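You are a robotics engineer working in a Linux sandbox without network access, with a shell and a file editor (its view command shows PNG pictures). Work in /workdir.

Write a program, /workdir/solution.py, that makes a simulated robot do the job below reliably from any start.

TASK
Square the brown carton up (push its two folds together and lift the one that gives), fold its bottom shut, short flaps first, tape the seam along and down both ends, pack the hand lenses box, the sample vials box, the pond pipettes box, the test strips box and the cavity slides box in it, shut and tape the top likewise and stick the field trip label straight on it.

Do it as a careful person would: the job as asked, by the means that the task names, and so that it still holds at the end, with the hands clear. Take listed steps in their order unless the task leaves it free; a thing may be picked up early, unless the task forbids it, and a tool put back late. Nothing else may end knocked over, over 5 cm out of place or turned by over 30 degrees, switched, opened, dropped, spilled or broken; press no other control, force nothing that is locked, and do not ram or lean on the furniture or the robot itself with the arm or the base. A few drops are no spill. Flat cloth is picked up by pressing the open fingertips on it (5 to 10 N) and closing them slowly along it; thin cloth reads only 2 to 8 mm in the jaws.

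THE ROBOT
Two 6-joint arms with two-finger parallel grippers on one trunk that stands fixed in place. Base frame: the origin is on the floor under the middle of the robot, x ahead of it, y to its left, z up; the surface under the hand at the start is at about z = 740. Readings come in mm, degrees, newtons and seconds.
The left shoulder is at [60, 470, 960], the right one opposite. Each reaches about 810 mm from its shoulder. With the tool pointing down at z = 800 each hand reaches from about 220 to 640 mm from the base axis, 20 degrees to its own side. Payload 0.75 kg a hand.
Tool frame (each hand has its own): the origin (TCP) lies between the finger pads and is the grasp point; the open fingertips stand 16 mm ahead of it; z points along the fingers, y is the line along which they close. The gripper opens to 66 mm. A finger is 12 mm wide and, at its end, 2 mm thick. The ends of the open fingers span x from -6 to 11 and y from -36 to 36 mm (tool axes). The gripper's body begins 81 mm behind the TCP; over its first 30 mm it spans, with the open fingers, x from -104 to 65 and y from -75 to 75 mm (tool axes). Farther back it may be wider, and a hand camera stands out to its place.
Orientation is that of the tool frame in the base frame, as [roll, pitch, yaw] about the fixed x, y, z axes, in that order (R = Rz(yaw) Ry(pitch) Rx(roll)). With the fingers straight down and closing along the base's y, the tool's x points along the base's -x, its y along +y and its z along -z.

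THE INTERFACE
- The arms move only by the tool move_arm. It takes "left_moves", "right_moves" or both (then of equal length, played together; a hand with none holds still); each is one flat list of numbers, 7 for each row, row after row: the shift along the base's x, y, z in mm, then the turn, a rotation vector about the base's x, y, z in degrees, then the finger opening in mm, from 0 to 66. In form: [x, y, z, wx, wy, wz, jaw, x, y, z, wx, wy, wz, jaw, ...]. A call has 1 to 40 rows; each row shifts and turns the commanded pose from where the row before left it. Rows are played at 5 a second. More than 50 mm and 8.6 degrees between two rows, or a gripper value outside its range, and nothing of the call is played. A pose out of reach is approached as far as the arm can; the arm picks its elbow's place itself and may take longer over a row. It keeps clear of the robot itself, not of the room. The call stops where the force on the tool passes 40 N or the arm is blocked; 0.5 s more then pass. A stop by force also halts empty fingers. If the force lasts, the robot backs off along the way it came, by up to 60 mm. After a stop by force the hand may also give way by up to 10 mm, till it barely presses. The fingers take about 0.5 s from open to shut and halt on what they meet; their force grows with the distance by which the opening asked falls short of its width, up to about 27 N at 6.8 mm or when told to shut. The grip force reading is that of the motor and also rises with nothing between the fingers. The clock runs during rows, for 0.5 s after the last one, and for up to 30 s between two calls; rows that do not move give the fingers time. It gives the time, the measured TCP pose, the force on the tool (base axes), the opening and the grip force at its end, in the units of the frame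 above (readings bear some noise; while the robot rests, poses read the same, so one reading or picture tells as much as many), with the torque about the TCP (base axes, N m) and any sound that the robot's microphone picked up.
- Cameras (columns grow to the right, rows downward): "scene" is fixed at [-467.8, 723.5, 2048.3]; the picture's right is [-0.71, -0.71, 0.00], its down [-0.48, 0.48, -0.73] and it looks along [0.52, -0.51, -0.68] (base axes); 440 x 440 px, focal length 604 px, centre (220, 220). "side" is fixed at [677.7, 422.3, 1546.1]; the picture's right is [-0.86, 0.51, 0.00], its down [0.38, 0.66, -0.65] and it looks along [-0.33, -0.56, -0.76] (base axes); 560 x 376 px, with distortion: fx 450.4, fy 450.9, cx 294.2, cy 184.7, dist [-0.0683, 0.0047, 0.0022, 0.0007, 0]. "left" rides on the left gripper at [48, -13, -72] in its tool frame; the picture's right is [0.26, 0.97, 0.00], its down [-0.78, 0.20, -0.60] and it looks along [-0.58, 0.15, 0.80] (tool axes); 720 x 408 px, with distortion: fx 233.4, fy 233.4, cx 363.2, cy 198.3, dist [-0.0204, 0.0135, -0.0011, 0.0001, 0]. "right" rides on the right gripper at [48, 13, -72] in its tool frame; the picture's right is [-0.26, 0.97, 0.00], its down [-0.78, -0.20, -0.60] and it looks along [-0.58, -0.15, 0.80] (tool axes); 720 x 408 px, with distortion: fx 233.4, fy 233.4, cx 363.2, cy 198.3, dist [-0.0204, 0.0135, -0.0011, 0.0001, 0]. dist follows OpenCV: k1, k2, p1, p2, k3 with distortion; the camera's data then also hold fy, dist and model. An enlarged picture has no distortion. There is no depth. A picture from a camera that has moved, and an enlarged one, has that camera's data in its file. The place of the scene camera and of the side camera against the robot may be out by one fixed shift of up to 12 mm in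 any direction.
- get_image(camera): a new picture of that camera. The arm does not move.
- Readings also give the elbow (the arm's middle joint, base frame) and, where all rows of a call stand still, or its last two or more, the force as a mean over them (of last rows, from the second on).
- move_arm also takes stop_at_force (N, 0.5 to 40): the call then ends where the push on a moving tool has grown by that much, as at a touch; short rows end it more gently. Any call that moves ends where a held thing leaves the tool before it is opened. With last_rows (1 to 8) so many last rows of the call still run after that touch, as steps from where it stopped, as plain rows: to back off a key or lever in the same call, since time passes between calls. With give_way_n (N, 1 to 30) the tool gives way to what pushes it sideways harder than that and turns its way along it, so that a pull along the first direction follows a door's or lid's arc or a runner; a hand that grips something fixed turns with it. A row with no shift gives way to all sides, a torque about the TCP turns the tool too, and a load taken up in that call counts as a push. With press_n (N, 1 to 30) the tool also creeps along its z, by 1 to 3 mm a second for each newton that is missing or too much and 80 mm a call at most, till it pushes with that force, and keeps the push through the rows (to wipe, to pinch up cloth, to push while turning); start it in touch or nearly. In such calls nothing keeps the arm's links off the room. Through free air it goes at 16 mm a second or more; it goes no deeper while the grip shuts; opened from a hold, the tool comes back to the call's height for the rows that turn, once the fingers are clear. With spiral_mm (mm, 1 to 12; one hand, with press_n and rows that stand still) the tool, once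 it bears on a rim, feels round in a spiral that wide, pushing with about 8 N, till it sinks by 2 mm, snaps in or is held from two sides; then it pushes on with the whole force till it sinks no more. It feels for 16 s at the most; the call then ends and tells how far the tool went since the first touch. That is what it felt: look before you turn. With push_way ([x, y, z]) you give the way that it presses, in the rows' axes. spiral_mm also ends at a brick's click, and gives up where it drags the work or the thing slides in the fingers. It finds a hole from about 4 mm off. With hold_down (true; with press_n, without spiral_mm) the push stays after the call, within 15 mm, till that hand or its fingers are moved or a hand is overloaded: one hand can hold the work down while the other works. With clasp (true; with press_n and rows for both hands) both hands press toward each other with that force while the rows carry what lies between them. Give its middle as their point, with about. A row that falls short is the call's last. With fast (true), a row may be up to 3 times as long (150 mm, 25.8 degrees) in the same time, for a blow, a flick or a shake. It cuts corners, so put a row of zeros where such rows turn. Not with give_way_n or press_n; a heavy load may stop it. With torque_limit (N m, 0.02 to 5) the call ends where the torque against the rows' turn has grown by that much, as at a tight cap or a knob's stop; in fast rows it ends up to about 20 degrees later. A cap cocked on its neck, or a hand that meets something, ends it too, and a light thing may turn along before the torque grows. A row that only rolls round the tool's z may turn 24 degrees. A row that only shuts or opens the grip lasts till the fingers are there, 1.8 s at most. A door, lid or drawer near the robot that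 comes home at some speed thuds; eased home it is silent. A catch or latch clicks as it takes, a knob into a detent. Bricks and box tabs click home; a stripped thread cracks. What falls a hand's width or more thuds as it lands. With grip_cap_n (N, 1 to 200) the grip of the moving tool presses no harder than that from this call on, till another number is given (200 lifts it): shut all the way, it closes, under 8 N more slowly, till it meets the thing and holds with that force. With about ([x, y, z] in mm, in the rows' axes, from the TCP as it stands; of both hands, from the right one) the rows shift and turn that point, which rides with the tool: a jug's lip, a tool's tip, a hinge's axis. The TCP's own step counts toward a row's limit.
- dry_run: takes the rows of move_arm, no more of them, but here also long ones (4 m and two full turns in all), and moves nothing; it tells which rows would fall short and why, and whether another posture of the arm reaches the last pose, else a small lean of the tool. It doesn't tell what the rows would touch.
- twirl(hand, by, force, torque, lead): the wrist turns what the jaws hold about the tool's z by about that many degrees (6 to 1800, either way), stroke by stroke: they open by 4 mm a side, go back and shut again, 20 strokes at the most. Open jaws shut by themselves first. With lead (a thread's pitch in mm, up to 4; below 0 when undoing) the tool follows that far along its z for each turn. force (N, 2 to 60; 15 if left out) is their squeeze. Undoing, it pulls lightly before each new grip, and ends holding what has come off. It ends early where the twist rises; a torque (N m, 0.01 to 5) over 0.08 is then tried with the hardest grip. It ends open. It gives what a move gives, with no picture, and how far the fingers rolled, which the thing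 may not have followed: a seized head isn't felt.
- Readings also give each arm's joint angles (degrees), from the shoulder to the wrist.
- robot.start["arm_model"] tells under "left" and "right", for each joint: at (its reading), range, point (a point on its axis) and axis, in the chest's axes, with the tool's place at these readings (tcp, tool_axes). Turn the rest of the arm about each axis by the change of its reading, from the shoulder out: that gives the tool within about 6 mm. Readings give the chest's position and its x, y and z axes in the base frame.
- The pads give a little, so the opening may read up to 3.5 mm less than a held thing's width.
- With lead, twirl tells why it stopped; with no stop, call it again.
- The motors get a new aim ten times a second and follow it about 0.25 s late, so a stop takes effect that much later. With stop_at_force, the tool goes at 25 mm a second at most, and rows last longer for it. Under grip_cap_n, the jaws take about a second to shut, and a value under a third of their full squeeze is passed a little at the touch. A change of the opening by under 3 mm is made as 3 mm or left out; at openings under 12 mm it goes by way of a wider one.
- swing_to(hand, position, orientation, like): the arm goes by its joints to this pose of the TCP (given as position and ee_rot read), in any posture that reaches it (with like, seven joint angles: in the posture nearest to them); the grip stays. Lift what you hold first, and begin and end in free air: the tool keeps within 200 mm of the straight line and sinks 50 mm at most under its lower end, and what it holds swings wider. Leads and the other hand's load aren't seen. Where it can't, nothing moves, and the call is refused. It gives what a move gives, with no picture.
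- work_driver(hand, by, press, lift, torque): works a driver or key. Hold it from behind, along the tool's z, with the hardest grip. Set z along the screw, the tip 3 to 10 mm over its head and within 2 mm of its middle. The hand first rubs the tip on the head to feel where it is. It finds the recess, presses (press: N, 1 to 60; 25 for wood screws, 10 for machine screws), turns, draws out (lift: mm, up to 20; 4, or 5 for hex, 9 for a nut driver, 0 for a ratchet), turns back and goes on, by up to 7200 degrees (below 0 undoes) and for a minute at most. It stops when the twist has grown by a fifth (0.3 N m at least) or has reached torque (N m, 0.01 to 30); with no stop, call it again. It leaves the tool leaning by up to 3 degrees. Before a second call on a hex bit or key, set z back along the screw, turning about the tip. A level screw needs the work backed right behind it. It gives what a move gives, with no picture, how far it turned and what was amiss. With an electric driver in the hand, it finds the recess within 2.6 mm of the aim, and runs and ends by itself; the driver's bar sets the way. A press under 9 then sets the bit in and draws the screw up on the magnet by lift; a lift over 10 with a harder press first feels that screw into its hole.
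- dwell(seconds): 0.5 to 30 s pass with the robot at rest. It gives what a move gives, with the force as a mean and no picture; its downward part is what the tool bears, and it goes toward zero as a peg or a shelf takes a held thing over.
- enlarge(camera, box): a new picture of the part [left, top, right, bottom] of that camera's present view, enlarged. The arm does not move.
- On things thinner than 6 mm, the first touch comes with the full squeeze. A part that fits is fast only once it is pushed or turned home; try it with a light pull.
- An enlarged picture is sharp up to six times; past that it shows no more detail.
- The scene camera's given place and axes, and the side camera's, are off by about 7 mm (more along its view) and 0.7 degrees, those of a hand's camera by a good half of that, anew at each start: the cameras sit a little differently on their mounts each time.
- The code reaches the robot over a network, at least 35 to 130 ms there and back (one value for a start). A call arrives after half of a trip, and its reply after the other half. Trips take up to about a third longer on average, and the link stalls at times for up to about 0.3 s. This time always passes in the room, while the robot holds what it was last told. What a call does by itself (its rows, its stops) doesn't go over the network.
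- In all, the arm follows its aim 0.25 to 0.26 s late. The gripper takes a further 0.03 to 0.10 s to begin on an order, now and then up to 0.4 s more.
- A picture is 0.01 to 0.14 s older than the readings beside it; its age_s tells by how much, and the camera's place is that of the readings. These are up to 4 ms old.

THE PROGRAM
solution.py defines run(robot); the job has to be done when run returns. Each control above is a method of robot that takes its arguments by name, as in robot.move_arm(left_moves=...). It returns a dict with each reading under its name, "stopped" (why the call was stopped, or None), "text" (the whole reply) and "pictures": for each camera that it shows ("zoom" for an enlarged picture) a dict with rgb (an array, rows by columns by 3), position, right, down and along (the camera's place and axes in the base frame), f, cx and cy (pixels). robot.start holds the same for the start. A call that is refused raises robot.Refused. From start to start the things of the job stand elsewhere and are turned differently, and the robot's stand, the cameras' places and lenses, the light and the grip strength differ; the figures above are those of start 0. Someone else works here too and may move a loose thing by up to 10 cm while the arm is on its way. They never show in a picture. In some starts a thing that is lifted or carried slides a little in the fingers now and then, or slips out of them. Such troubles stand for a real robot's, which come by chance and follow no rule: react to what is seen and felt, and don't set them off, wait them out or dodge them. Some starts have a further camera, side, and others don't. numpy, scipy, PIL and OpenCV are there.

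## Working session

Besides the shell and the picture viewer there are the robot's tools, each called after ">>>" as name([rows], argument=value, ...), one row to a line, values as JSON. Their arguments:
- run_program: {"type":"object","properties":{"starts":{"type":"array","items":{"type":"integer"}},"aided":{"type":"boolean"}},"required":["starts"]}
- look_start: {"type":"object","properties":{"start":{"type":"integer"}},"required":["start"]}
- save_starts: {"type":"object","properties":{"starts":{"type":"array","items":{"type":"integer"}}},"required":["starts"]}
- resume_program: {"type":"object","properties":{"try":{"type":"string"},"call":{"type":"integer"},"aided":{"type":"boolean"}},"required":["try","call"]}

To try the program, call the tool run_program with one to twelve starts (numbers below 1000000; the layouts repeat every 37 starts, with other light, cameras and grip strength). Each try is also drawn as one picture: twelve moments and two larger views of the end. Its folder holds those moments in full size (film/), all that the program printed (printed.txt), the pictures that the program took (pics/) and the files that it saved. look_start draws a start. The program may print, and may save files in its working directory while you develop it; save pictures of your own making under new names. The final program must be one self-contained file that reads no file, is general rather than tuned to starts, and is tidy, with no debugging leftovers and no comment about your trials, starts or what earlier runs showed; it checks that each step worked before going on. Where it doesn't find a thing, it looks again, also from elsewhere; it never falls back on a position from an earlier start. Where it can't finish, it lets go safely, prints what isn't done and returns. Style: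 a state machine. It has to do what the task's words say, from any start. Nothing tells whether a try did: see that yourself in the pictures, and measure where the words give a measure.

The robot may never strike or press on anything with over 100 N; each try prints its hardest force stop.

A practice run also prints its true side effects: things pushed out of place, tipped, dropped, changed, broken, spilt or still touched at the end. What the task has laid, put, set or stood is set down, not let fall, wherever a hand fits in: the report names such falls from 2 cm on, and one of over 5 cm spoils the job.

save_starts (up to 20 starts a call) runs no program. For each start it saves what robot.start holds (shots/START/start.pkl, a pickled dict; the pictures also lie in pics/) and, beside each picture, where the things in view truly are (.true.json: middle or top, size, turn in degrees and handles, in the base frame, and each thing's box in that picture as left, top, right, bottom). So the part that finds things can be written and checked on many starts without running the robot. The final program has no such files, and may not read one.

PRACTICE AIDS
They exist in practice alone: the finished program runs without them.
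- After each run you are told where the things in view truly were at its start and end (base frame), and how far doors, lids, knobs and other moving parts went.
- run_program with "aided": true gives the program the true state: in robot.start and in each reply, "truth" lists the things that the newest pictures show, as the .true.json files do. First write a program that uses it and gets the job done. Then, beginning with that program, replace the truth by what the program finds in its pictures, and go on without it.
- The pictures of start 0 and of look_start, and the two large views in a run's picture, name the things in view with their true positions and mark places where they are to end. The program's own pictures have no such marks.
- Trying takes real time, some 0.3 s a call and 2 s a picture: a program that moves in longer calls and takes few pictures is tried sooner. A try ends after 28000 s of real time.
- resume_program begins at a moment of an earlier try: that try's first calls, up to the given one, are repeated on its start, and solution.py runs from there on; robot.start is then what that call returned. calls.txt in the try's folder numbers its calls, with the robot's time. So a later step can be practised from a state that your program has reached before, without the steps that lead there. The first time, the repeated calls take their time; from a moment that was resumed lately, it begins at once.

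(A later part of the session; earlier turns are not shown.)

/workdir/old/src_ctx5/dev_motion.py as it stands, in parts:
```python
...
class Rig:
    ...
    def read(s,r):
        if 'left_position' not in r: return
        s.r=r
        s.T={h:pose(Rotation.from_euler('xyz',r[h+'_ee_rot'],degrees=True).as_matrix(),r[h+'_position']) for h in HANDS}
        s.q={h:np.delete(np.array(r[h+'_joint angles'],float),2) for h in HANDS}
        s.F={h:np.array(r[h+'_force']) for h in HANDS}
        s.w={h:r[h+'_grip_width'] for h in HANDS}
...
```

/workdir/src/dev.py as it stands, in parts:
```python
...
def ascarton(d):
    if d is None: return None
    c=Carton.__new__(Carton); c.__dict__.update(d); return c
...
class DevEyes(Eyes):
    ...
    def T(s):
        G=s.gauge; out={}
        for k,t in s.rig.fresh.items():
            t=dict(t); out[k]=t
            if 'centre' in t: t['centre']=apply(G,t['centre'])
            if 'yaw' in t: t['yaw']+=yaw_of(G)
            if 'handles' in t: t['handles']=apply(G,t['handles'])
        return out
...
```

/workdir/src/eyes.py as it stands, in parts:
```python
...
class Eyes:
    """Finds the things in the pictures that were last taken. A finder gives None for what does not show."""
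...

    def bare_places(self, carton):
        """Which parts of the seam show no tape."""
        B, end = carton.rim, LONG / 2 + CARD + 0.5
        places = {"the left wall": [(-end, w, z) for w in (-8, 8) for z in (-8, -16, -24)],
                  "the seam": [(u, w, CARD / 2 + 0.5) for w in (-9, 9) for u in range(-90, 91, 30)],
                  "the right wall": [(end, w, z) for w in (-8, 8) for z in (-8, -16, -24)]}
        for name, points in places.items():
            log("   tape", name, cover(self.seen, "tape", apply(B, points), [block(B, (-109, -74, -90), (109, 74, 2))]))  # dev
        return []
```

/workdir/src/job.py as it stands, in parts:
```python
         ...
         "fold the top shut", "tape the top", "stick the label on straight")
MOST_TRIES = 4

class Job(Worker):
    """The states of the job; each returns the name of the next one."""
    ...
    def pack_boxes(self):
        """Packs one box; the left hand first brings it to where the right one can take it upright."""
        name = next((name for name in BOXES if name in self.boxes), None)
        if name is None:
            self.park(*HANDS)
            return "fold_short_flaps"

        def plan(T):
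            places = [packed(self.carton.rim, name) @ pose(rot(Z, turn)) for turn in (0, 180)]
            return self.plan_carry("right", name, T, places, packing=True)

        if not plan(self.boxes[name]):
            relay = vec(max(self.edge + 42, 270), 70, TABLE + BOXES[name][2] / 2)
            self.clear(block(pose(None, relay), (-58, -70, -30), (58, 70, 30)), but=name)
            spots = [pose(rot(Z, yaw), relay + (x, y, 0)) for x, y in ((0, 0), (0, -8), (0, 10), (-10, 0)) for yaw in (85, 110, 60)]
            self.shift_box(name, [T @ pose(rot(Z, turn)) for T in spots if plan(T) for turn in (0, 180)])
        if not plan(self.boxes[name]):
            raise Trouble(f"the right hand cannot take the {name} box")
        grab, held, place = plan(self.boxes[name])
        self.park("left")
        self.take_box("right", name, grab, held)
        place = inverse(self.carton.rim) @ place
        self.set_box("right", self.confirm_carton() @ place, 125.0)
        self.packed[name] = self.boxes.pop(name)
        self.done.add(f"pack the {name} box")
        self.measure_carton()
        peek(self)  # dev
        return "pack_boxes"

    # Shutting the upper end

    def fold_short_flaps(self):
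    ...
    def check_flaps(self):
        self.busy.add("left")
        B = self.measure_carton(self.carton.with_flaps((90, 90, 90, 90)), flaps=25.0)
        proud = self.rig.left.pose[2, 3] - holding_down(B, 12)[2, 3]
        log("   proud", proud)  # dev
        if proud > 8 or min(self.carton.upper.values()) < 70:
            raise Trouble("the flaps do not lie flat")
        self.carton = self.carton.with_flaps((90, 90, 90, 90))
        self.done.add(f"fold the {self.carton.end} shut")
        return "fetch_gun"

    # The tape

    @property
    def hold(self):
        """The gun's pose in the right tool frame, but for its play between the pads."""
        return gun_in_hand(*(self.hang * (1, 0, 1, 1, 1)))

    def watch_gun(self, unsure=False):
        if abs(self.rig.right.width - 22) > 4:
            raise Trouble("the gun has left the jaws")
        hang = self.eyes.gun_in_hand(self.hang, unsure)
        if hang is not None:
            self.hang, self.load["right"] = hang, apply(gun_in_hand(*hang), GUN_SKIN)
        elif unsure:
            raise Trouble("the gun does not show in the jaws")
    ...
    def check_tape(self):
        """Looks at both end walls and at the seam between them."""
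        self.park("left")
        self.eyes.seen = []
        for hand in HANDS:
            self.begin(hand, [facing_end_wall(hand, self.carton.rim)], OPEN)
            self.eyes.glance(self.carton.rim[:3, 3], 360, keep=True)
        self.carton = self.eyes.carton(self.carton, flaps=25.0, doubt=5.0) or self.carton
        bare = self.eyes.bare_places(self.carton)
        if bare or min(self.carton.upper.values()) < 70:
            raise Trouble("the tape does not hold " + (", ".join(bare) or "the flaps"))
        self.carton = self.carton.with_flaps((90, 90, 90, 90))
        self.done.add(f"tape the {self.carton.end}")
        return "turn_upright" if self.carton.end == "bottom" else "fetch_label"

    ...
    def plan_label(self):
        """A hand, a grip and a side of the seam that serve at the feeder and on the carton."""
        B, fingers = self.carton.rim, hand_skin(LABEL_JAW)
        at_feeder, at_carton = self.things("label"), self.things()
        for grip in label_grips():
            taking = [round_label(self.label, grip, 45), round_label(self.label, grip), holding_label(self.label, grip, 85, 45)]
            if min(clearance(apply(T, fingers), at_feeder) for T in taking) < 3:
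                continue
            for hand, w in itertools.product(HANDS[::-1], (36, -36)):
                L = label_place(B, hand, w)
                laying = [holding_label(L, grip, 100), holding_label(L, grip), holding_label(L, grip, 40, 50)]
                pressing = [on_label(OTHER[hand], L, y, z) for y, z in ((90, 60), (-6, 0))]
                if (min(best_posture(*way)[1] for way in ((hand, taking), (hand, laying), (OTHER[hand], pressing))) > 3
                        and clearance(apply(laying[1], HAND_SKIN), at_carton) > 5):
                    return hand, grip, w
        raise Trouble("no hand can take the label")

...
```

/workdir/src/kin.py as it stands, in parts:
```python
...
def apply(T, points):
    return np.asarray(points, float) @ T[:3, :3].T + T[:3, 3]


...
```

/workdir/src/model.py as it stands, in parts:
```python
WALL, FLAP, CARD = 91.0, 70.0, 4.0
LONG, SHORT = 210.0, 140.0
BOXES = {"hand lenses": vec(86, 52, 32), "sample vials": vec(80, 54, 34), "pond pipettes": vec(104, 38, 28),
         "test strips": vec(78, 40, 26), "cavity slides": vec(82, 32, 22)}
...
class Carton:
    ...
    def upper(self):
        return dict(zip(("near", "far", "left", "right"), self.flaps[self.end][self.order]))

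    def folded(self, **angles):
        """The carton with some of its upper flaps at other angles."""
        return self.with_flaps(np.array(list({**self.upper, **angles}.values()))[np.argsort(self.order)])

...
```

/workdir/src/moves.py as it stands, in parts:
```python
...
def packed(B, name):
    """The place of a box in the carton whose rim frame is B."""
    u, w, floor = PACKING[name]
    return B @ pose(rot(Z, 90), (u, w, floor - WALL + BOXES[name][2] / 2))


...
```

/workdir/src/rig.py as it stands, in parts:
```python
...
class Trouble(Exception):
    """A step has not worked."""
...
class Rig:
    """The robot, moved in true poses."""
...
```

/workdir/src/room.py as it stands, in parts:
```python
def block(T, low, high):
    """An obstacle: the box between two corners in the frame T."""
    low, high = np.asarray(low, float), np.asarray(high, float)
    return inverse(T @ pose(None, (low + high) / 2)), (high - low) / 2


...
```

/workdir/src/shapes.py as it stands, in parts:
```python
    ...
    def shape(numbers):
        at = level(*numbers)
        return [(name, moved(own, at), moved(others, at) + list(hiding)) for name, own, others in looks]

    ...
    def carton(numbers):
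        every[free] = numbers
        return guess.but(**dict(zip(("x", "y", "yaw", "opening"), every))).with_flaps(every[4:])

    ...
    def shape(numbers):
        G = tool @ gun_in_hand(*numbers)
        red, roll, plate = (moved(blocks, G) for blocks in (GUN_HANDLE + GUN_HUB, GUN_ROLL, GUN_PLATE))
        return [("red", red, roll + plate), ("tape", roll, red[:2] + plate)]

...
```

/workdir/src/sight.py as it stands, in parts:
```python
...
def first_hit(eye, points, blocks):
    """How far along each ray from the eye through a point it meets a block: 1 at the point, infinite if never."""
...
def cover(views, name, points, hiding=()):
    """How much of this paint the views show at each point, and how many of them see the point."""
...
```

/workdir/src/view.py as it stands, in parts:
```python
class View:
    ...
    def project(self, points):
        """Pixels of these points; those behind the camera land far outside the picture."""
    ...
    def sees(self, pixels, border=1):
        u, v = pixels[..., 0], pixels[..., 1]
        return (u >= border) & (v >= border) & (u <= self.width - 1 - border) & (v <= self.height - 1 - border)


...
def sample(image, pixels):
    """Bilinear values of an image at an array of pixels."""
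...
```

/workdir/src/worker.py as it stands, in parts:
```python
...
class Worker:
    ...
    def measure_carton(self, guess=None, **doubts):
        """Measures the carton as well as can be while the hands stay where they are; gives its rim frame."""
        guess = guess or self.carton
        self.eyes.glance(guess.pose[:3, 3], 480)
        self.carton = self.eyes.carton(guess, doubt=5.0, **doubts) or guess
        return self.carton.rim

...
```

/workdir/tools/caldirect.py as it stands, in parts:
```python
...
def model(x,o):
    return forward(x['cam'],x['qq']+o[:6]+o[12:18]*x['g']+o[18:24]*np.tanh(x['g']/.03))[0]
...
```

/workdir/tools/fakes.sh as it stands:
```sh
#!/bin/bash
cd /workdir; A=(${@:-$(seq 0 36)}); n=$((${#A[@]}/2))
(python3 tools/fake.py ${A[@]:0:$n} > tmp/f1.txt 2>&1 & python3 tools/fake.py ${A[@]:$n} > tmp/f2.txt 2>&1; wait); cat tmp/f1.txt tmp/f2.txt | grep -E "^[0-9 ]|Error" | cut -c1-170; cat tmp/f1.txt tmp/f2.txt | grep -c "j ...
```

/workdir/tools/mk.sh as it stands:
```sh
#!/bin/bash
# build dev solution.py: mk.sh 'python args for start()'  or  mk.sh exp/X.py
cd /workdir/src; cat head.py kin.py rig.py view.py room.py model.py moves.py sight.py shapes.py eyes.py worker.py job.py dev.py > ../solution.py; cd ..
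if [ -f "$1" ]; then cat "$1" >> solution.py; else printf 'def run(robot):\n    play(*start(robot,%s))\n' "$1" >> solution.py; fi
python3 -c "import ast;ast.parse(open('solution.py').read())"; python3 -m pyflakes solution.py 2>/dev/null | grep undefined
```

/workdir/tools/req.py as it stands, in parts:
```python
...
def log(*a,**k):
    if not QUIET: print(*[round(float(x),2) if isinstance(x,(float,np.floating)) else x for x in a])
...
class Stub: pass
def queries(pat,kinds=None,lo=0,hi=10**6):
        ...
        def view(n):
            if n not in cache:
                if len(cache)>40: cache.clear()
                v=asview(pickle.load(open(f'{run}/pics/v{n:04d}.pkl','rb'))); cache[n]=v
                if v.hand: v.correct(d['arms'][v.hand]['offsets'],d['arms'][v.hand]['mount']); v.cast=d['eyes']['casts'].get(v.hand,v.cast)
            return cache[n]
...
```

View /workdir/tmp/a.png

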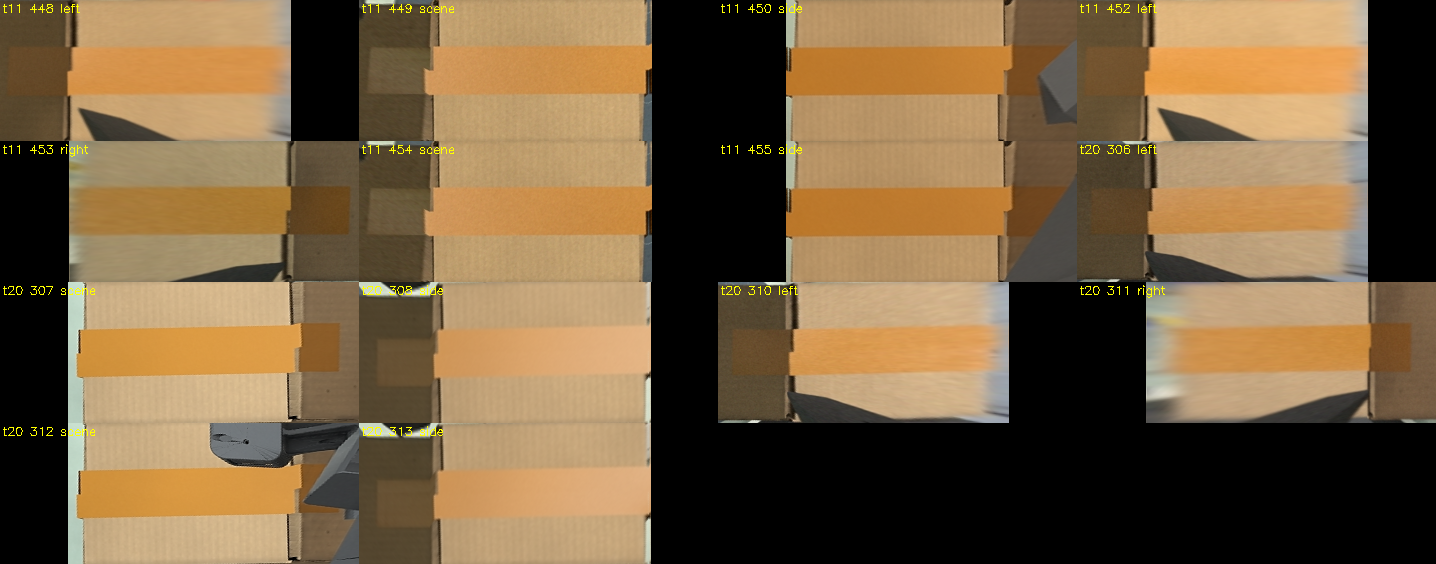

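```bash
cd /workdir && python3 - <<'E'
p='src/shapes.py'; s=open(p).read()
s+='''

def band_shows(view, points, across, hiding):
    """By how much a band along these points differs in colour from the card on both sides; None if it is hidden."""
    spots = np.asarray(points)[:, None] + np.array([-43, -40, -37, -11, -7, 7, 11, 37, 40, 43])[:, None] * across
    pixels = view.project(spots)
    clear = view.sees(pixels) & (first_hit(view.eye, spots.reshape(-1, 3), hiding) > 0.999).reshape(spots.shape[:2])
    colours = np.log(sample(cv2.GaussianBlur(view.rgb, (0, 0), 1.0), pixels) + 8.0)
    rows = (clear & (colours[..., 0] - colours[..., 2] > 0.2)).all(1)
    if rows.sum() < len(points) / 2:
        return None
    first, band, second = (part.mean((0, 1)) for part in np.split(colours[rows], [3, 7], axis=1))
    return min(np.linalg.norm(band - (first + share * (second - first))) for share in np.linspace(0, 1, 5))
'''
open(p,'w').write(s)
E
cat > tmp/q6.py <<'E'
exec(open('/workdir/tools/req.py').read().split("if __name__")[0])
for run,n,kind,a,e in queries(sys.argv[1],['tape']):
    c=ascarton(a[0]); B=c.rim; end,top=LONG/2+CARD+.5,CARD/2+.5; solid=[block(B,(-108,-73,-90),(108,73,1.5))]
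    pl={'Lw':[(-end,0,z) for z in range(-24,-9,3)],'s1':[(u,0,top) for u in range(-90,-30,10)],'s2':[(u,0,top) for u in range(-30,30,10)],'s3':[(u,0,top) for u in range(30,91,10)],'Rw':[(end,0,z) for z in range(-24,-9,3)],
     'L-':[(-end,0,z) for z in range(-86,-71,3)],'R-':[(end,0,z) for z in range(-86,-71,3)]}
    for v in e.seen: print(run[-3:],v.n,v.cam,*[f'{k}:{r:.2f}' for k,P in pl.items() for r in [band_shows(v,apply(B,P),B[:3,1],solid)] if r is not None])
E
python3 tmp/q6.py '094*'
```

```text
t11 448 left Lw:0.15 s1:0.35 s2:0.41 s3:0.43 L-:0.02
t11 449 scene Lw:0.38 s1:0.25 s2:0.34 s3:0.46 L-:0.02
t11 450 side s1:0.78 s2:0.72 s3:0.71 Rw:0.47
t11 452 left Lw:0.15 s1:0.46 s2:0.47 s3:0.42 L-:0.00
t11 453 right s1:0.54 s2:0.60 s3:0.71 Rw:0.48 R-:0.01
t11 454 scene Lw:0.39 s1:0.24 s2:0.34 s3:0.48 L-:0.01
t11 455 side s1:0.77 s2:0.72 s3:0.71
t20 306 left Lw:0.22 s1:0.38 s2:0.42 s3:0.43 L-:0.02
t20 307 scene s1:0.74 s2:0.69 s3:0.66 Rw:0.59 R-:0.01
t20 308 side Lw:0.20 s1:0.24 s2:0.14 s3:0.11 L-:0.01
t20 310 left Lw:0.19 s1:0.42 s2:0.44 s3:0.42 L-:0.01
t20 311 right s1:0.49 s2:0.54 s3:0.60 Rw:0.44 R-:0.01
t20 312 scene s1:0.74 s2:0.68
t20 313 side Lw:0.20 s1:0.23 s2:0.14 s3:0.11 L-:0.01
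```

```bash
cd /workdir && python3 - <<'E'
p='src/eyes.py'; s=open(p).read()
a=s.index('    def bare_places(')
s=s[:a]+'''    def bare_places(self, carton):
        """Which parts of the seam show no tape."""
        B, end, top = carton.rim, LONG / 2 + CARD + 0.5, CARD / 2 + 0.5
        solid = [block(B, (1.5 - end, -SHORT / 2 - 3, -WALL), (end - 1.5, SHORT / 2 + 3, top - 1))]
        places = {"the left wall": [(-end, 0, z) for z in range(-27, -14, 3)],
                  "the left of the seam": [(u, 0, top) for u in range(-90, -30, 10)],
                  "the middle of the seam": [(u, 0, top) for u in range(-30, 31, 10)],
                  "the right of the seam": [(u, 0, top) for u in range(40, 91, 10)],
                  "the right wall": [(end, 0, z) for z in range(-27, -14, 3)]}
        shown = {name: max(band_shows(view, apply(B, points), B[:3, 1], solid) for view in self.seen)
                 for name, points in places.items()}
        log("   tape", *shown.values())  # dev
        return [name for name in places if shown[name] < 0.07]

    def box_shows(self, name, T):
        """Whether the top of a box is seen at T."""
        top = [(x, y, 1) for x in np.linspace(-0.8, 0.8, 9) for y in (-0.3, 0.1, 0.5, 0.8)]
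        shares = [cover([view], name, apply(T, BOXES[name] / 2 * top)) for view in self.seen]
        log("   shows", name, *[np.sum(share * weight) / max(weight.sum(), 6) for share, weight in shares])  # dev
        return any(np.sum(share * weight) > 0.4 * max(weight.sum(), 6) for share, weight in shares)
'''
open(p,'w').write(s)
p='src/shapes.py'; s=open(p).read()
s=s.replace("on both sides; None if it is hidden.","on both sides, as far as it is in sight.").replace('''len(points) / 2:
        return None''','''len(points) / 2:
        return 0.0''')
open(p,'w').write(s)
p='src/job.py'; s=open(p).read()
s=s.replace('''        self.packed[name] = self.boxes.pop(name)
        self.done.add(f"pack the {name} box")
        self.measure_carton()
''','''        self.measure_carton()
        if not self.eyes.box_shows(name, self.boxes[name]):
            raise Trouble(f"the {name} box does not show in the carton")
        self.packed[name] = self.boxes.pop(name)
        self.done.add(f"pack the {name} box")
''')
s=s.replace('''if proud > 8 or min(self.carton.upper.values()) < 70:''','''if proud > 8 or not self.carton.shut:''')
s=s.replace('''if bare or min(self.carton.upper.values()) < 70:''','''if bare or not self.carton.shut:''')
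open(p,'w').write(s)
p='src/model.py'; s=open(p).read()
s=s.replace('''    def folded(self''','''    @property
    def shut(self):
        return min(self.upper["near"], self.upper["far"]) > 74

    def folded(self''')
open(p,'w').write(s)
E
tools/mk.sh "'094_start11',500,halt=3,trace=1,peek=1"
```

```text
(no output)
```

>>> resume_program(try="094_start11", call=500, aided=true)

```text
start 11: the program ran to its end; ended at 681 s after 41 calls; force stops 0; side effects: none; picture: runs/096_start11/film.png
truly, at the start (base frame, mm): brown carton middle [405.0, -237.0, 743.0], turned -108.0 degrees; hand lenses box middle [427.0, 16.0, 756.0], turned 73.0 degrees; brown carton inside top [367.0, -225.0, 815.0], turned -108.0 degrees; sample vials box middle [528.0, 55.0, 757.0], turned 52.0 degrees; pond pipettes box middle [455.0, 187.0, 754.0], turned -109.0 degrees; test strips box middle [348.0, -28.0, 753.0], turned 92.0 degrees; cavity slides box middle [264.0, 0.0, 751.0], turned 113.0 degrees; field trip label middle [679.0, -133.0, 815.0], turned -61.0 degrees; brown carton back wall middle [362.0, -370.0, 752.0], turned to 178.0 degrees (shut 90.0, open 0.0); brown carton back bottom flap middle [285.0, -345.0, 752.0], turned to 0.0 degrees (shut 90.0, open 0.0); brown carton back top flap middle [440.0, -395.0, 752.0], turned to 0.0 degrees (shut 90.0, open 0.0); brown carton front bottom flap middle [327.0, -212.0, 743.0], turned to 0.0 degrees (shut 90.0, open 0.0); brown carton left wall middle [416.0, -203.0, 750.0], turned to 2.0 degrees (shut 90.0, open 0.0); brown carton left bottom flap middle [342.0, -180.0, 750.0], turned to 0.0 degrees (shut 90.0, open 0.0); brown carton front top flap middle [482.0, -261.0, 743.0], turned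 to 0.0 degrees (shut 90.0, open 0.0); brown carton left top flap middle [489.0, -227.0, 750.0], turned to 0.0 degrees (shut 90.0, open 0.0)
truly, at the end (base frame, mm): brown carton middle [422.0, -150.0, 789.0], turned -90.0 degrees; hand lenses box middle [294.0, 312.0, 756.0], turned 143.0 degrees; brown carton inside top [351.0, -149.0, 749.0], turned -90.0 degrees; sample vials box middle [409.0, 348.0, 757.0], turned 161.0 degrees; pond pipettes box middle [286.0, 190.0, 754.0], turned 128.0 degrees; test strips box middle [487.0, 230.0, 753.0], turned -30.0 degrees; cavity slides box middle [407.0, 187.0, 751.0], turned 141.0 degrees; field trip label middle [679.0, -133.0, 815.0], turned -61.0 degrees; brown carton right top flap middle [351.0, -280.0, 860.0], turned to -35.7 degrees (shut 90.0, open 0.0); brown carton left top flap middle [350.0, -30.0, 863.0], turned to -26.3 degrees (shut 90.0, open 0.0); brown carton left wall middle [351.0, -46.0, 789.0], turned to 87.4 degrees (shut 90.0, open 0.0); brown carton right wall middle [350.0, -259.0, 789.0], turned to 87.4 degrees (shut 90.0, open 0.0); red tape gun middle [475.0, -632.0, 769.0], turned 16.0 degrees; brown carton left bottom flap middle [352.0, -81.0, 747.0], turned to 89.9 degrees (shut 90.0, open 0.0); brown carton back top flap middle [258.0, -155.0, 864.0], turned to -34.7 degrees (shut 90.0, open 0.0); brown carton front top flap middle [449.0, -150.0, 858.0], turned to -48.0 degrees (shut 90.0, open 0.0)
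truly, parts that move: brown carton back wall turns from 90 (shut) to 0 (open) degrees: 178 at the start, 92.6 to 178 on the way, 92.6 at the end; brown carton back bottom flap turns from 90 (shut) to 0 (open) degrees: 0 at the start, 0 to 90 on the way, 90 at the end; brown carton back top flap turns from 90 (shut) to 0 (open) degrees: 0 at the start, -34.7 to 0 on the way, -34.7 at the end; brown carton front bottom flap turns from 90 (shut) to 0 (open) degrees: 0 at the start, 0 to 90.2 on the way, 90.2 at the end; brown carton left wall turns from 90 (shut) to 0 (open) degrees: 2 at the start, 2 to 87.4 on the way, 87.4 at the end; brown carton left bottom flap turns from 90 (shut) to 0 (open) degrees: 0 at the start, 0 to 89.9 on the way, 89.9 at the end; brown carton front top flap turns from 90 (shut) to 0 (open) degrees: 0 at the start, -48 to 0 on the way, -48 at the end; brown carton left top flap turns from 90 (shut) to 0 (open) degrees: 0 at the start, -26.3 to 0 on the way, -26.3 at the end
pack_boxes: a move fell short: stopped in row 5 (left hand): the held thing left the tool; the commanded pose is now the measured one
pack_boxes: a move fell short: stopped in row 5 (left hand): the held thing left the tool; the commanded pose is now the measured one
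```

```bash
cd /workdir && cut -c1-220 runs/096_start11/log.txt; grep -B3 -A6 "left the jaws\|left the tool" runs/094_start20/log.txt | cut -c1-200
```

```text
== pack_boxes 500 t0
   hand lenses  #505 Lscsi 157 0.92 d0.7 [282.8 313.  756.  143.7] | err [-1.   0.9  0.  -0.3] 
   pick hand lenses [-1.9  2.2 -0.2]
511 t663 l p[287.1 311.  835.4] e[0.4 1.  0.9] F[-0.  0. -0.] w4.5 stopped in row 5 (left hand): the held thing left the tool; the commanded pose is now the measured one
!! TROUBLE pack_boxes 511 a move fell short: stopped in row 5 (left hand): the held thing left the tool; the commanded pose is now the measured one
   PEEK 512 Bt=-35 Ft=-48 Lb=90 Lt=-26 Lw=87 Rb=90 Rt=-36 Rw=87
== take_stock 512 t0
   C #517 Lscsi 315 0.90 d1.3 up [ 348.1 -153.1  -89.5   88.5] [-35 -46 -28 -38] | err [ 1.6 -1.9  0.8  1.1] [-35 -48 -28 -36] 
   hand lenses  #519 scsi 113 0.91 d1.2 [283.1 316.2 756.  143.6] | err [-1.6  2.1  0.   0.5] 
   sample vials #522 Lscsi 167 0.90 d0.8 [402.8 350.2 757.  160.5] | err [-2.   1.   0.  -0.5] 
   pond pipette #524 scsi 122 0.92 d1.3 [280.5 192.9 754.  128.5] | err [-1.3  1.8  0.   0.5] 
   test strips  #527 Lscsi 104 0.88 d0.9 [481.2 232.1 753.  -29.6] | err [-1.6  0.9  0.   0.4] 
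   cavity slide #530 Lscsi 125 0.95 d0.8 [401.  189.5 751.  140.8] | err [-1.8  1.4  0.  -0.2] 
== splay_flaps 530 t0
== pack_boxes 530 t0
   hand lenses  #534 Lscsi 147 0.90 d0.7 [283.3 315.1 756.  143.2] | err [-1.4  1.1  0.   0.2] 
   pick hand lenses [-2.3  1.6 -1.6]
540 t681 l p[290.6 310.4 830. ] e[ 3.3 -1.8 -4.5] F[ 1. -1.  1.] w5.2 stopped in row 5 (left hand): the held thing left the tool; the commanded pose is now the measured one
!! TROUBLE pack_boxes 540 a move fell short: stopped in row 5 (left hand): the held thing left the tool; the commanded pose is now the measured one
   PEEK 541 Bt=-35 Ft=-48 Lb=90 Lt=-26 Lw=87 Rb=90 Rt=-36 Rw=87
   sample vials #425 Rscsi 119 0.98 d0.7 [268.2  76.2 757.  -95. ] | err [0.5 1.9 0.  0.4] 
   pick sample vials [ 0.2 -0.5 -0. ]
   C #432 scsi 193 0.76 d1.4 up [ 332.8 -146.   -88.3   87.9] [-28 -54 -23 -38] | err [-1.1  2.5 -0.2 -0.3] [-31 -49 -28 -38] 
433 t617 r p[269.8  81.1 843.6] e[-68.9 256.9 -66.9] F[3. 7. 2.] w29.3 stopped in row 1 (right hand): the held thing left the tool; the commanded pose is now the measured one
!! TROUBLE pack_boxes 433 a move fell short: stopped in row 1 (right hand): the held thing left the tool; the commanded pose is now the measured one
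   PEEK 434 Bb=90 Bt=-31 Bw=92 Fb=90 Ft=-49 Lb=90 Lt=-28 Lw=88 hand[-37.8   0.8 -69. ]t0
== take_stock 434 t0
!! TROUBLE take_stock 434 the right arm cannot reach [270.  81. 910.]
   PEEK 435 Bb=90 Bt=-31 Bw=92 Fb=90 Ft=-49 Lb=90 Lt=-28 Lw=88 hand[-37.8   0.8 -69. ]t0
== take_stock 435 t0
!! TROUBLE take_stock 435 the right arm cannot reach [270.  81. 910.]
```

```bash
cd /workdir && sed -i 's/^MOST_TRIES = 4/MOST_TRIES = 6/' src/job.py && tools/mk.sh "'094_start11',500,halt=8,trace=1,peek=1"
```

```text
(no output)
```

>>> resume_program(try="094_start11", call=500, aided=true)

```text
start 11: the program ran to its end; ended at 1214 s after 426 calls; force stops 0; side effects: none; picture: runs/097_start11/film.png
truly, at the start (base frame, mm): brown carton middle [405.0, -237.0, 743.0], turned -108.0 degrees; hand lenses box middle [427.0, 16.0, 756.0], turned 73.0 degrees; brown carton inside top [367.0, -225.0, 815.0], turned -108.0 degrees; sample vials box middle [528.0, 55.0, 757.0], turned 52.0 degrees; pond pipettes box middle [455.0, 187.0, 754.0], turned -109.0 degrees; test strips box middle [348.0, -28.0, 753.0], turned 92.0 degrees; cavity slides box middle [264.0, 0.0, 751.0], turned 113.0 degrees; field trip label middle [679.0, -133.0, 815.0], turned -61.0 degrees; brown carton back wall middle [362.0, -370.0, 752.0], turned to 178.0 degrees (shut 90.0, open 0.0); brown carton back bottom flap middle [285.0, -345.0, 752.0], turned to 0.0 degrees (shut 90.0, open 0.0); brown carton back top flap middle [440.0, -395.0, 752.0], turned to 0.0 degrees (shut 90.0, open 0.0); brown carton front bottom flap middle [327.0, -212.0, 743.0], turned to 0.0 degrees (shut 90.0, open 0.0); brown carton left wall middle [416.0, -203.0, 750.0], turned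 to 2.0 degrees (shut 90.0, open 0.0); brown carton left bottom flap middle [342.0, -180.0, 750.0], turned to 0.0 degrees (shut 90.0, open 0.0); brown carton front top flap middle [482.0, -261.0, 743.0], turned to 0.0 degrees (shut 90.0, open 0.0); brown carton left top flap middle [489.0, -227.0, 750.0], turned to 0.0 degrees (shut 90.0, open 0.0)
truly, at the end (base frame, mm): brown carton middle [430.0, -145.0, 789.0], turned -88.0 degrees; hand lenses box middle [358.0, -111.0, 765.0], turned -178.0 degrees; sample vials box middle [362.0, -179.0, 765.0], turned -178.0 degrees; pond pipettes box middle [360.0, -148.0, 795.0], turned 178.0 degrees; test strips box middle [342.0, -98.0, 794.0], turned 2.0 degrees; cavity slides box middle [347.0, -199.0, 794.0], turned -178.0 degrees; field trip label middle [396.0, -149.0, 837.0], turned 3.0 degrees; brown carton right top flap middle [359.0, -222.0, 831.0], turned to 89.7 degrees (shut 90.0, open 0.0); brown carton right wall middle [362.0, -257.0, 789.0], turned to 87.3 degrees (shut 90.0, open 0.0); red tape gun middle [474.0, -635.0, 769.0], turned 18.0 degrees; brown carton back top flap middle [322.0, -155.0, 835.0], turned to 89.9 degrees (shut 90.0, open 0.0); brown carton front top flap middle [394.0, -146.0, 835.0], turned to 89.7 degrees (shut 90.0, open 0.0); brown carton right bottom flap middle [359.0, -222.0, 747.0], turned to 89.7 degrees (shut 90.0, open 0.0); brown carton back wall middle [286.0, -156.0, 789.0], turned to 92.7 degrees (shut 90.0, open 0.0)
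truly, parts that move: brown carton back wall turns from 90 (shut) to 0 (open) degrees: 178 at the start, 92.6 to 178 on the way, 92.7 at the end; brown carton back bottom flap turns from 90 (shut) to 0 (open) degrees: 0 at the start, 0 to 90 on the way, 90 at the end; brown carton back top flap turns from 90 (shut) to 0 (open) degrees: 0 at the start, -34.7 to 90 on the way, 89.9 at the end; brown carton front bottom flap turns from 90 (shut) to 0 (open) degrees: 0 at the start, 0 to 90.2 on the way, 90 at the end; brown carton left wall turns from 90 (shut) to 0 (open) degrees: 2 at the start, 2 to 87.4 on the way, 87.3 at the end; brown carton left bottom flap turns from 90 (shut) to 0 (open) degrees: 0 at the start, 0 to 89.9 on the way, 89.7 at the end; brown carton front top flap turns from 90 (shut) to 0 (open) degrees: 0 at the start, -48 to 89.7 on the way, 89.7 at the end; brown carton left top flap turns from 90 (shut) to 0 (open) degrees: 0 at the start, -26.3 to 99.1 on the way, 89.7 at the end
The job is done.
```

```bash
cd /workdir && grep -v "^   \(hand l\|sample\|pond\|test s\|cavity\|held\|pick\|put\)" runs/097_start11/log.txt | cut -c1-190
```

```text
== pack_boxes 500 t0
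   C #535 Lscsi 304 0.89 d0.9 up [ 346.7 -152.9  -89.7   88.6] [-35 -48 -27 -39] | err [ 0.4 -1.4  0.6  1.2] [-35 -48 -26 -39] 
   C #546 LRscsi 320 0.84 d0.8 up [ 347.2 -152.6  -89.9   88.5] [-36 -46 -28 -39] | err [ 0.8 -1.1  0.5  1.1] [-35 -48 -26 -36] 
   shows hand lenses 0.0 0.73 0.82 0.86
   PEEK 547 Bb=90 Bt=-35 Bw=93 Fb=90 Ft=-48 Lb=90 Lt=-26 Lw=87 Rt=-36 hand[-40.7   1.8 -69. ]t0
== pack_boxes 547 t0
   C #581 scsi 296 0.93 d1.2 up [ 348.1 -151.4  -89.9   87.8] [-35 -46 -26 -40] | err [1.7 0.  0.4 0.4] [-35 -48 -26 -40] 
   C #591 Rscsi 311 0.90 d0.9 up [ 347.9 -151.9  -89.8   88.2] [-36 -47 -26 -39] | err [ 1.5 -0.6  0.5  0.8] [-35 -48 -26 -36] 
   shows sample vials 1.0 1.0 0.99
   PEEK 592 Bt=-35 Bw=93 Fb=90 Ft=-48 Lt=-26 Rb=90 Rt=-36 Rw=87 hand[-40.    1.1 -69. ]t0 samp[ 27.   1. -69.]t6
== pack_boxes 592 t0
   C #627 Lscsi 301 0.89 d0.9 up [ 346.5 -152.8  -89.8   88.5] [-35 -48 -27 -39] | err [ 0.1 -1.4  0.5  1.1] [-35 -48 -26 -39] 
   C #638 LRscsi 294 0.87 d0.8 up [ 346.8 -154.   -89.9   88.5] [-37 -46 -27 -39] | err [ 0.4 -2.6  0.4  1.1] [-35 -48 -26 -36] 
   shows pond pipettes 0.52 0.77 0.78 0.78
   PEEK 639 Bb=90 Bt=-35 Bw=93 Fb=90 Ft=-48 Lt=-26 Lw=87 Rt=-36 Rw=87 hand[-42.1   2.2 -69. ]t0 samp[ 24.9   2.1 -69. ]t6 pond[ -3.1   2.1 -39. ]t1
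== pack_boxes 639 t0
   C #674 Lscsi 306 0.90 d0.9 up [ 346.7 -152.6  -89.8   88.3] [-35 -48 -27 -39] | err [ 0.3 -1.2  0.5  0.9] [-35 -48 -26 -39] 
   C #685 LRscsi 334 0.85 d0.7 up [ 346.8 -152.7  -89.9   88.5] [-37 -47 -28 -39] | err [ 0.5 -1.2  0.4  1.1] [-35 -48 -26 -36] 
   shows test strips 0.0 0.64 0.65 0.53
   PEEK 686 Bb=90 Bt=-35 Bw=93 Fb=90 Ft=-48 Lb=90 Lt=-26 Lw=87 Rt=-36 hand[-40.8   2.1 -69. ]t0 samp[ 26.2   2.  -69. ]t6 pond[ -0.8   2.1 -39. ]t1 test[-53.8 -14.9 -40. ]t0
== pack_boxes 686 t0
   C #721 Lscsi 306 0.87 d0.9 up [ 346.8 -152.8  -89.8   88.4] [-35 -48 -27 -39] | err [ 0.5 -1.3  0.5  1. ] [-35 -48 -26 -39] 
   C #732 LRscsi 335 0.89 d0.7 up [ 346.6 -153.1  -89.8   88.3] [-37 -46 -26 -40] | err [ 0.1 -1.8  0.5  0.9] [-35 -48 -26 -36] 
   shows cavity slides 0.0 0.5 0.63 0.71
   PEEK 733 Bb=90 Bt=-35 Bw=93 Fb=90 Ft=-48 Lt=-26 Rb=90 Rt=-36 Rw=87 hand[-41.2   2.5 -69. ]t0 samp[ 26.8   2.2 -69. ]t2 pond[ -4.2   2.4 -39. ]t2 test[-54.3 -14.4 -40. ]t0 cavi[ 48.7 -12.8
== pack_boxes 733 t0
== fold_short_flaps 734 t949
   C #740 LRscsi 390 0.88 d0.7 up [ 348.3 -152.2  -89.7   88.1] [-35 -50 -27 -37] | err [ 2.  -0.8  0.5  0.7] [-35 -48 -26 -36] 
   C #748 LRscsi 248 0.90 d1.1 up [ 350.3 -153.3  -88.4   87.5] [-36 -45 100  98] | err [ 2.4 -1.6  0.5  0.1] [-36 -48  97  94] 
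   tip [  1.7  38.2 -26.8]
   C #753 LRscsi 254 0.92 d1.1 up [ 350.8 -152.3  -88.2   87.6] [-36 -45 100  97] | err [ 2.2 -1.4  0.2  0.2] [-36 -48  99 111] 
   C #759 LRscsi 335 0.93 d0.8 up [ 349.5 -150.4  -88.5   87.8] [-36 -44 100  95] | err [0.9 0.3 0.1 0.4] [-36 -48  99 110] 
== fold_near_flap 759 t0
   PEEK 764 Bt=83 Bw=93 Fb=90 Ft=-48 Lb=90 Lt=98 Lw=87 Rb=90 Rt=111 hand[-41.5   3.6 -70. ]t0 samp[ 27.6   4.7 -69. ]t0 pond[ -3.4   4.5 -38. ]t4 test[-53.9 -12.1 -40. ]t0 cavi[ 49.2 -10.9 -
   C #770 LRscsi 351 0.94 d0.7 up [ 352.6 -148.2  -89.1   87.2] [ 84 -43  78  84] | err [ 1.6 -0.4  0.4 -0.2] [ 84 -48  89  90] 
== fold_far_flap 770 t0
   pinch right 2.8
== check_flaps 780 t1021
   C #784 LRscsi 327 0.95 d0.9 up [ 351.4 -148.7  -88.6   87.1] [89 87 86 81] | err [ 0.4 -0.7  0.1 -0.3] [89 89 90 90] 
   proud 0.49
== fetch_gun 784 t0
   red tape gun #789 LRscsi 277 0.87 d1.0 [ 471.9 -631.7  769.    16.3]
   hang #798 LRscsi 469 0.48 d0.3 [  4.7  -0.4   1.7   3.1 -10.3]
   hang #803 LRscsi 421 0.44 d0.3 [ 11.6  -0.2   1.1   7.3 -11.5]
== tape_seam 804 t1045
   hang #808 Rscsi 249 0.66 d0.8 [  9.5  -0.4   0.5   7.6 -13.7]
   C #812 LRscsi 328 0.85 d0.8 up [ 350.6 -149.4  -88.8   86.9] [90 90 90 90] | err [-0.5 -1.4 -0.1 -0.5] [90 90 90 90] 
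   roll 814 (-129.0, -46, 83) w 21.7
815 t1057 r p[ 357.7  -24.8 1034.1] e[-5.4  8.8 -1.6] F[ -9.  -9. -12.] w23.1  heard=rip
   roll 816 (-121.0, -46, 83, 6) w 23.1
817 t1059 r p[ 355.9  -42.7 1071.1] e[-6.9 12.2 -6.3] F[11. 21.  2.] w23.1  heard=rip
   roll 818 (-121.0, -4, 78, 6) w 23.1
819 t1063 r p[ 358.7  -93.7 1090.2] e[4.8 0.7 1.6] F[ 8. 10.  4.] w21.7  heard=rip, rip
   roll 820 (-86, 14.0, 75, 6, 85) w 21.7
822 t1076 r p[ 362.7 -464.4  940.4] e[2.3 0.1 1.5] F[-4.  4.  0.] w22.4  heard=rip, rip, rip, rip, rip
   roll 823 (90, 14.0, 14, 6, 90) w 22.4 [9.4 3.8] [90.1 -0.4 14.1]
   hang #827 LRscsi 282 0.59 d0.7 [  9.6   4.2  -0.    8.9 -14.5] | true [9.4 3.8] roller err [-1.4  2.5  1. ]
   C #831 LRscsi 262 0.58 d1.1 up [ 352.5 -149.3  -87.8   88.2] [90 90 90 90] | err [ 0.5 -0.3  0.5  0.8] [90 90 90 90] 
   roll 833 (127, -20, 12) w 21.7 [10.7 -1.2] [125.9  -0.5 -17.5]
834 t1084 r p[ 366.  -495.2  898.6] e[ 1.5 -4.4 -1. ] F[ 3. -6. -4.] w23.1  heard=rip
   roll 835 (121.0, -26, 14, 4.5, 180) w 23.1 [ 9.  -6.8] [120.9   2.3 -31.4]
   roll 837 (121.0, -50, 25, 4.5, 180) w 23.1 [ 9.  -6.4] [119.5   4.5 -51.3]
838 t1091 r p[ 363.6 -361.2 1014.1] e[  5.2 -12.6  -0.6] F[ 1. -6. -5.] w23.1  heard=snap
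   roll 839 (123.0, -54, 62, 4.5, 180) w 23.1 [ 9.4 -6.7] [128.8  10.5 -50.4]
   roll 841 (181.0, 20, 70) w 22.8 [ 9.  -6.8] [203.4   5.4  18. ]
== put_gun_back 842 t1095
   red tape gun #850 LRscsi 411 0.90 d0.7 [ 470.6 -635.9  769.    18.6] | err [ 0.5 -2.1  0.   0.5] 
== check_tape 850 t0
   C #860 scsiLRscsi 1069 0.85 d0.4 up [ 352.7 -150.9  -88.3   86.9] [87 84 84 85] | err [ 0.4 -1.9  0.1 -0.4] [90 90 90 90] 
   tape 0.31 0.72 0.7 0.68 0.67
== fetch_label 860 t0
   field trip l #866 LRscsi 110 0.46 d1.3 [ 675.4 -132.3  816.7  -61.1] | err [ 0.5 -0.5  1.7 -0.1] 
   label plan right 36 46 [ 0. 10.  0.]
   field trip l #871 LRscsi 113 0.47 d1.0 [ 675.2 -131.1  816.6  -61.4] | err [ 0.3  0.7  1.6 -0.4] 
   LABEL 877 w 0.3 tip [ 648.7 -145.3  831.2] e [ 0.7  0.7 -1.7] [ 677.9 -129.8  828. ] yaw -61 tilt 0 [815.0, 840.0] rip rip rip rip rip rip rip rip rip rip snap
   field trip l #882 LRscsi 23 0.10 d1.5 NONE | true [ 649.9 -145.8  882. ] -60.98 54
== lay_label 882 t0
   C #888 LRscsi 280 0.69 d0.6 up [ 351.2 -149.9  -88.3   86.6] [90 90 90 90] | err [-0.9 -0.8  0.1 -0.7] [90 90 90 90] 
   label held #892 LRscsi 93 0.41 d1.0 [ 0.3  0.4 -1.6  4.7 -1.3]
   LABEL 898 w 0.3 tip [ 391.2 -178.8  853.2] e [ 3.6 -0.   0.7] [ 389.9 -142.9  849. ] yaw 2 tilt 2 [836.0, 862.0]
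== press_label 898 t0
   LABEL 910 w 12.2 tip [ 392.3 -215.8  891.1] e [ 3.5 -0.3  1.6] [ 389.9 -148.9  838. ] yaw 2 tilt 0 [836.0, 840.0]
== check_label 920 t1210
   C #924 Lscsi 281 0.74 d0.9 up [ 353.5 -152.4  -87.8   87. ] [90 90 90 90] | err [-0.5 -3.2  0.2 -0.3] [90 90 90 90] 
   field trip l #926 scsi 79 0.66 d1.3 [ 392.  -150.7  836.5    3. ] | err [ 0.1 -2.8 -0.5 -0.1] 
   label on carton [-0.2 38.5  2.5] 0.76
```

View /workdir/runs/097_start11/film.png

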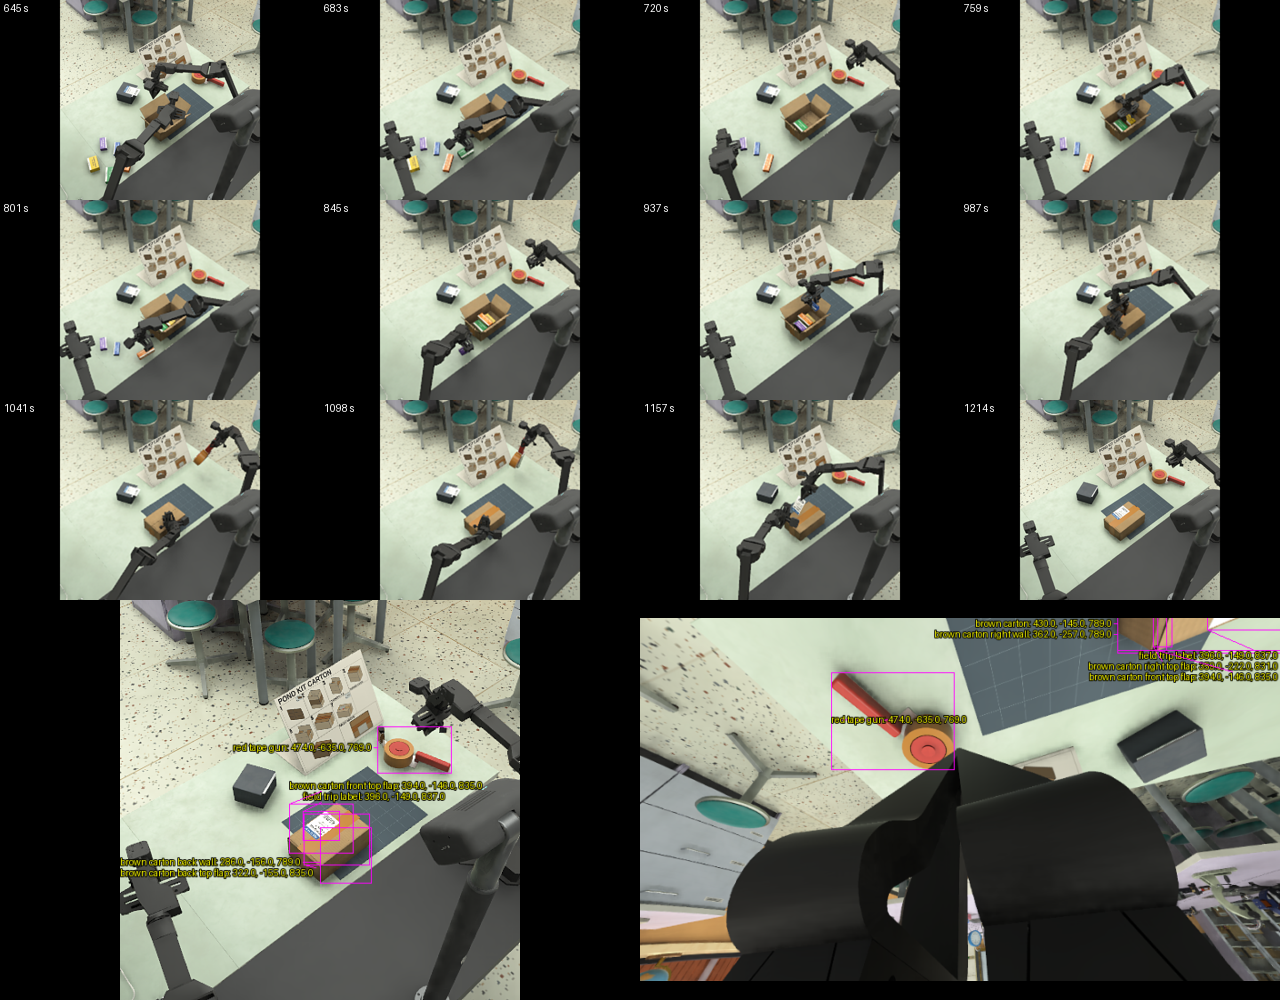

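```bash
cd /workdir && cat src/head.py && sed -n 1,30p src/kin.py && cat > src/main.py <<'E'


def run(robot):
    rig = Rig(robot)
    Job(rig, Eyes(rig)).run()
E
cat > tools/final.sh <<'E'
#!/bin/bash
# clean build
cd /workdir/src; cat head.py kin.py rig.py view.py room.py model.py moves.py sight.py shapes.py eyes.py worker.py job.py main.py | grep -v '# dev$' > ../solution.py; cd ..
python3 -c "import ast;ast.parse(open('solution.py').read())"; python3 -m pyflakes solution.py; wc -l solution.py
E
chmod +x tools/final.sh; tools/final.sh; sed -i 's/(36, -36))/(34, -34))/' src/job.py; cat tools/fakes.sh; tools/mk.sh "halt=8,peek=1"
```

```text
"""Sets up a carton, packs five boxes in it, tapes it shut and labels it."""
import collections
import contextlib
import itertools
import re

import cv2
import numpy as np
from scipy.spatial.transform import Rotation

X, Y, Z = np.eye(3)
SIDE = {"left": -1.0, "right": 1.0}
SHOULDER = {"left": np.array([60.0, 470.0, 960.0]), "right": np.array([60.0, -470.0, 960.0])}
UPPER_ARM, FOREARM, HAND = np.array([59.55, 0.0, 300.0]), 300.0, 199.8
JOINT_LOW = np.array([-175.0, -104.0, 2.0, -175.0, -105.0, -175.0])
JOINT_HIGH = np.array([175.0, 70.0, 178.0, 175.0, 126.0, 175.0])


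def vec(*values):
    return np.array(values, float)


def unit(v):
    return np.asarray(v, float) / np.linalg.norm(v)


def rot(axis, degrees):
    return from_rotvec(unit(axis) * degrees)


def rotvec(matrix):
    return np.degrees(Rotation.from_matrix(matrix).as_rotvec())


def from_rotvec(degrees):
    return cv2.Rodrigues(np.radians(np.asarray(degrees, float)))[0]

2296 solution.py
#!/bin/bash
cd /workdir; A=(${@:-$(seq 0 36)}); n=$((${#A[@]}/2))
(python3 tools/fake.py ${A[@]:0:$n} > tmp/f1.txt 2>&1 & python3 tools/fake.py ${A[@]:$n} > tmp/f2.txt 2>&1; wait); cat tmp/f1.txt tmp/f2.txt | grep -E "^[0-9 ]|Error" | cut -c1-170; cat tmp/f1.txt tmp/f2.txt | grep -c "job is done"
python3.13: No module named pyflakes
```

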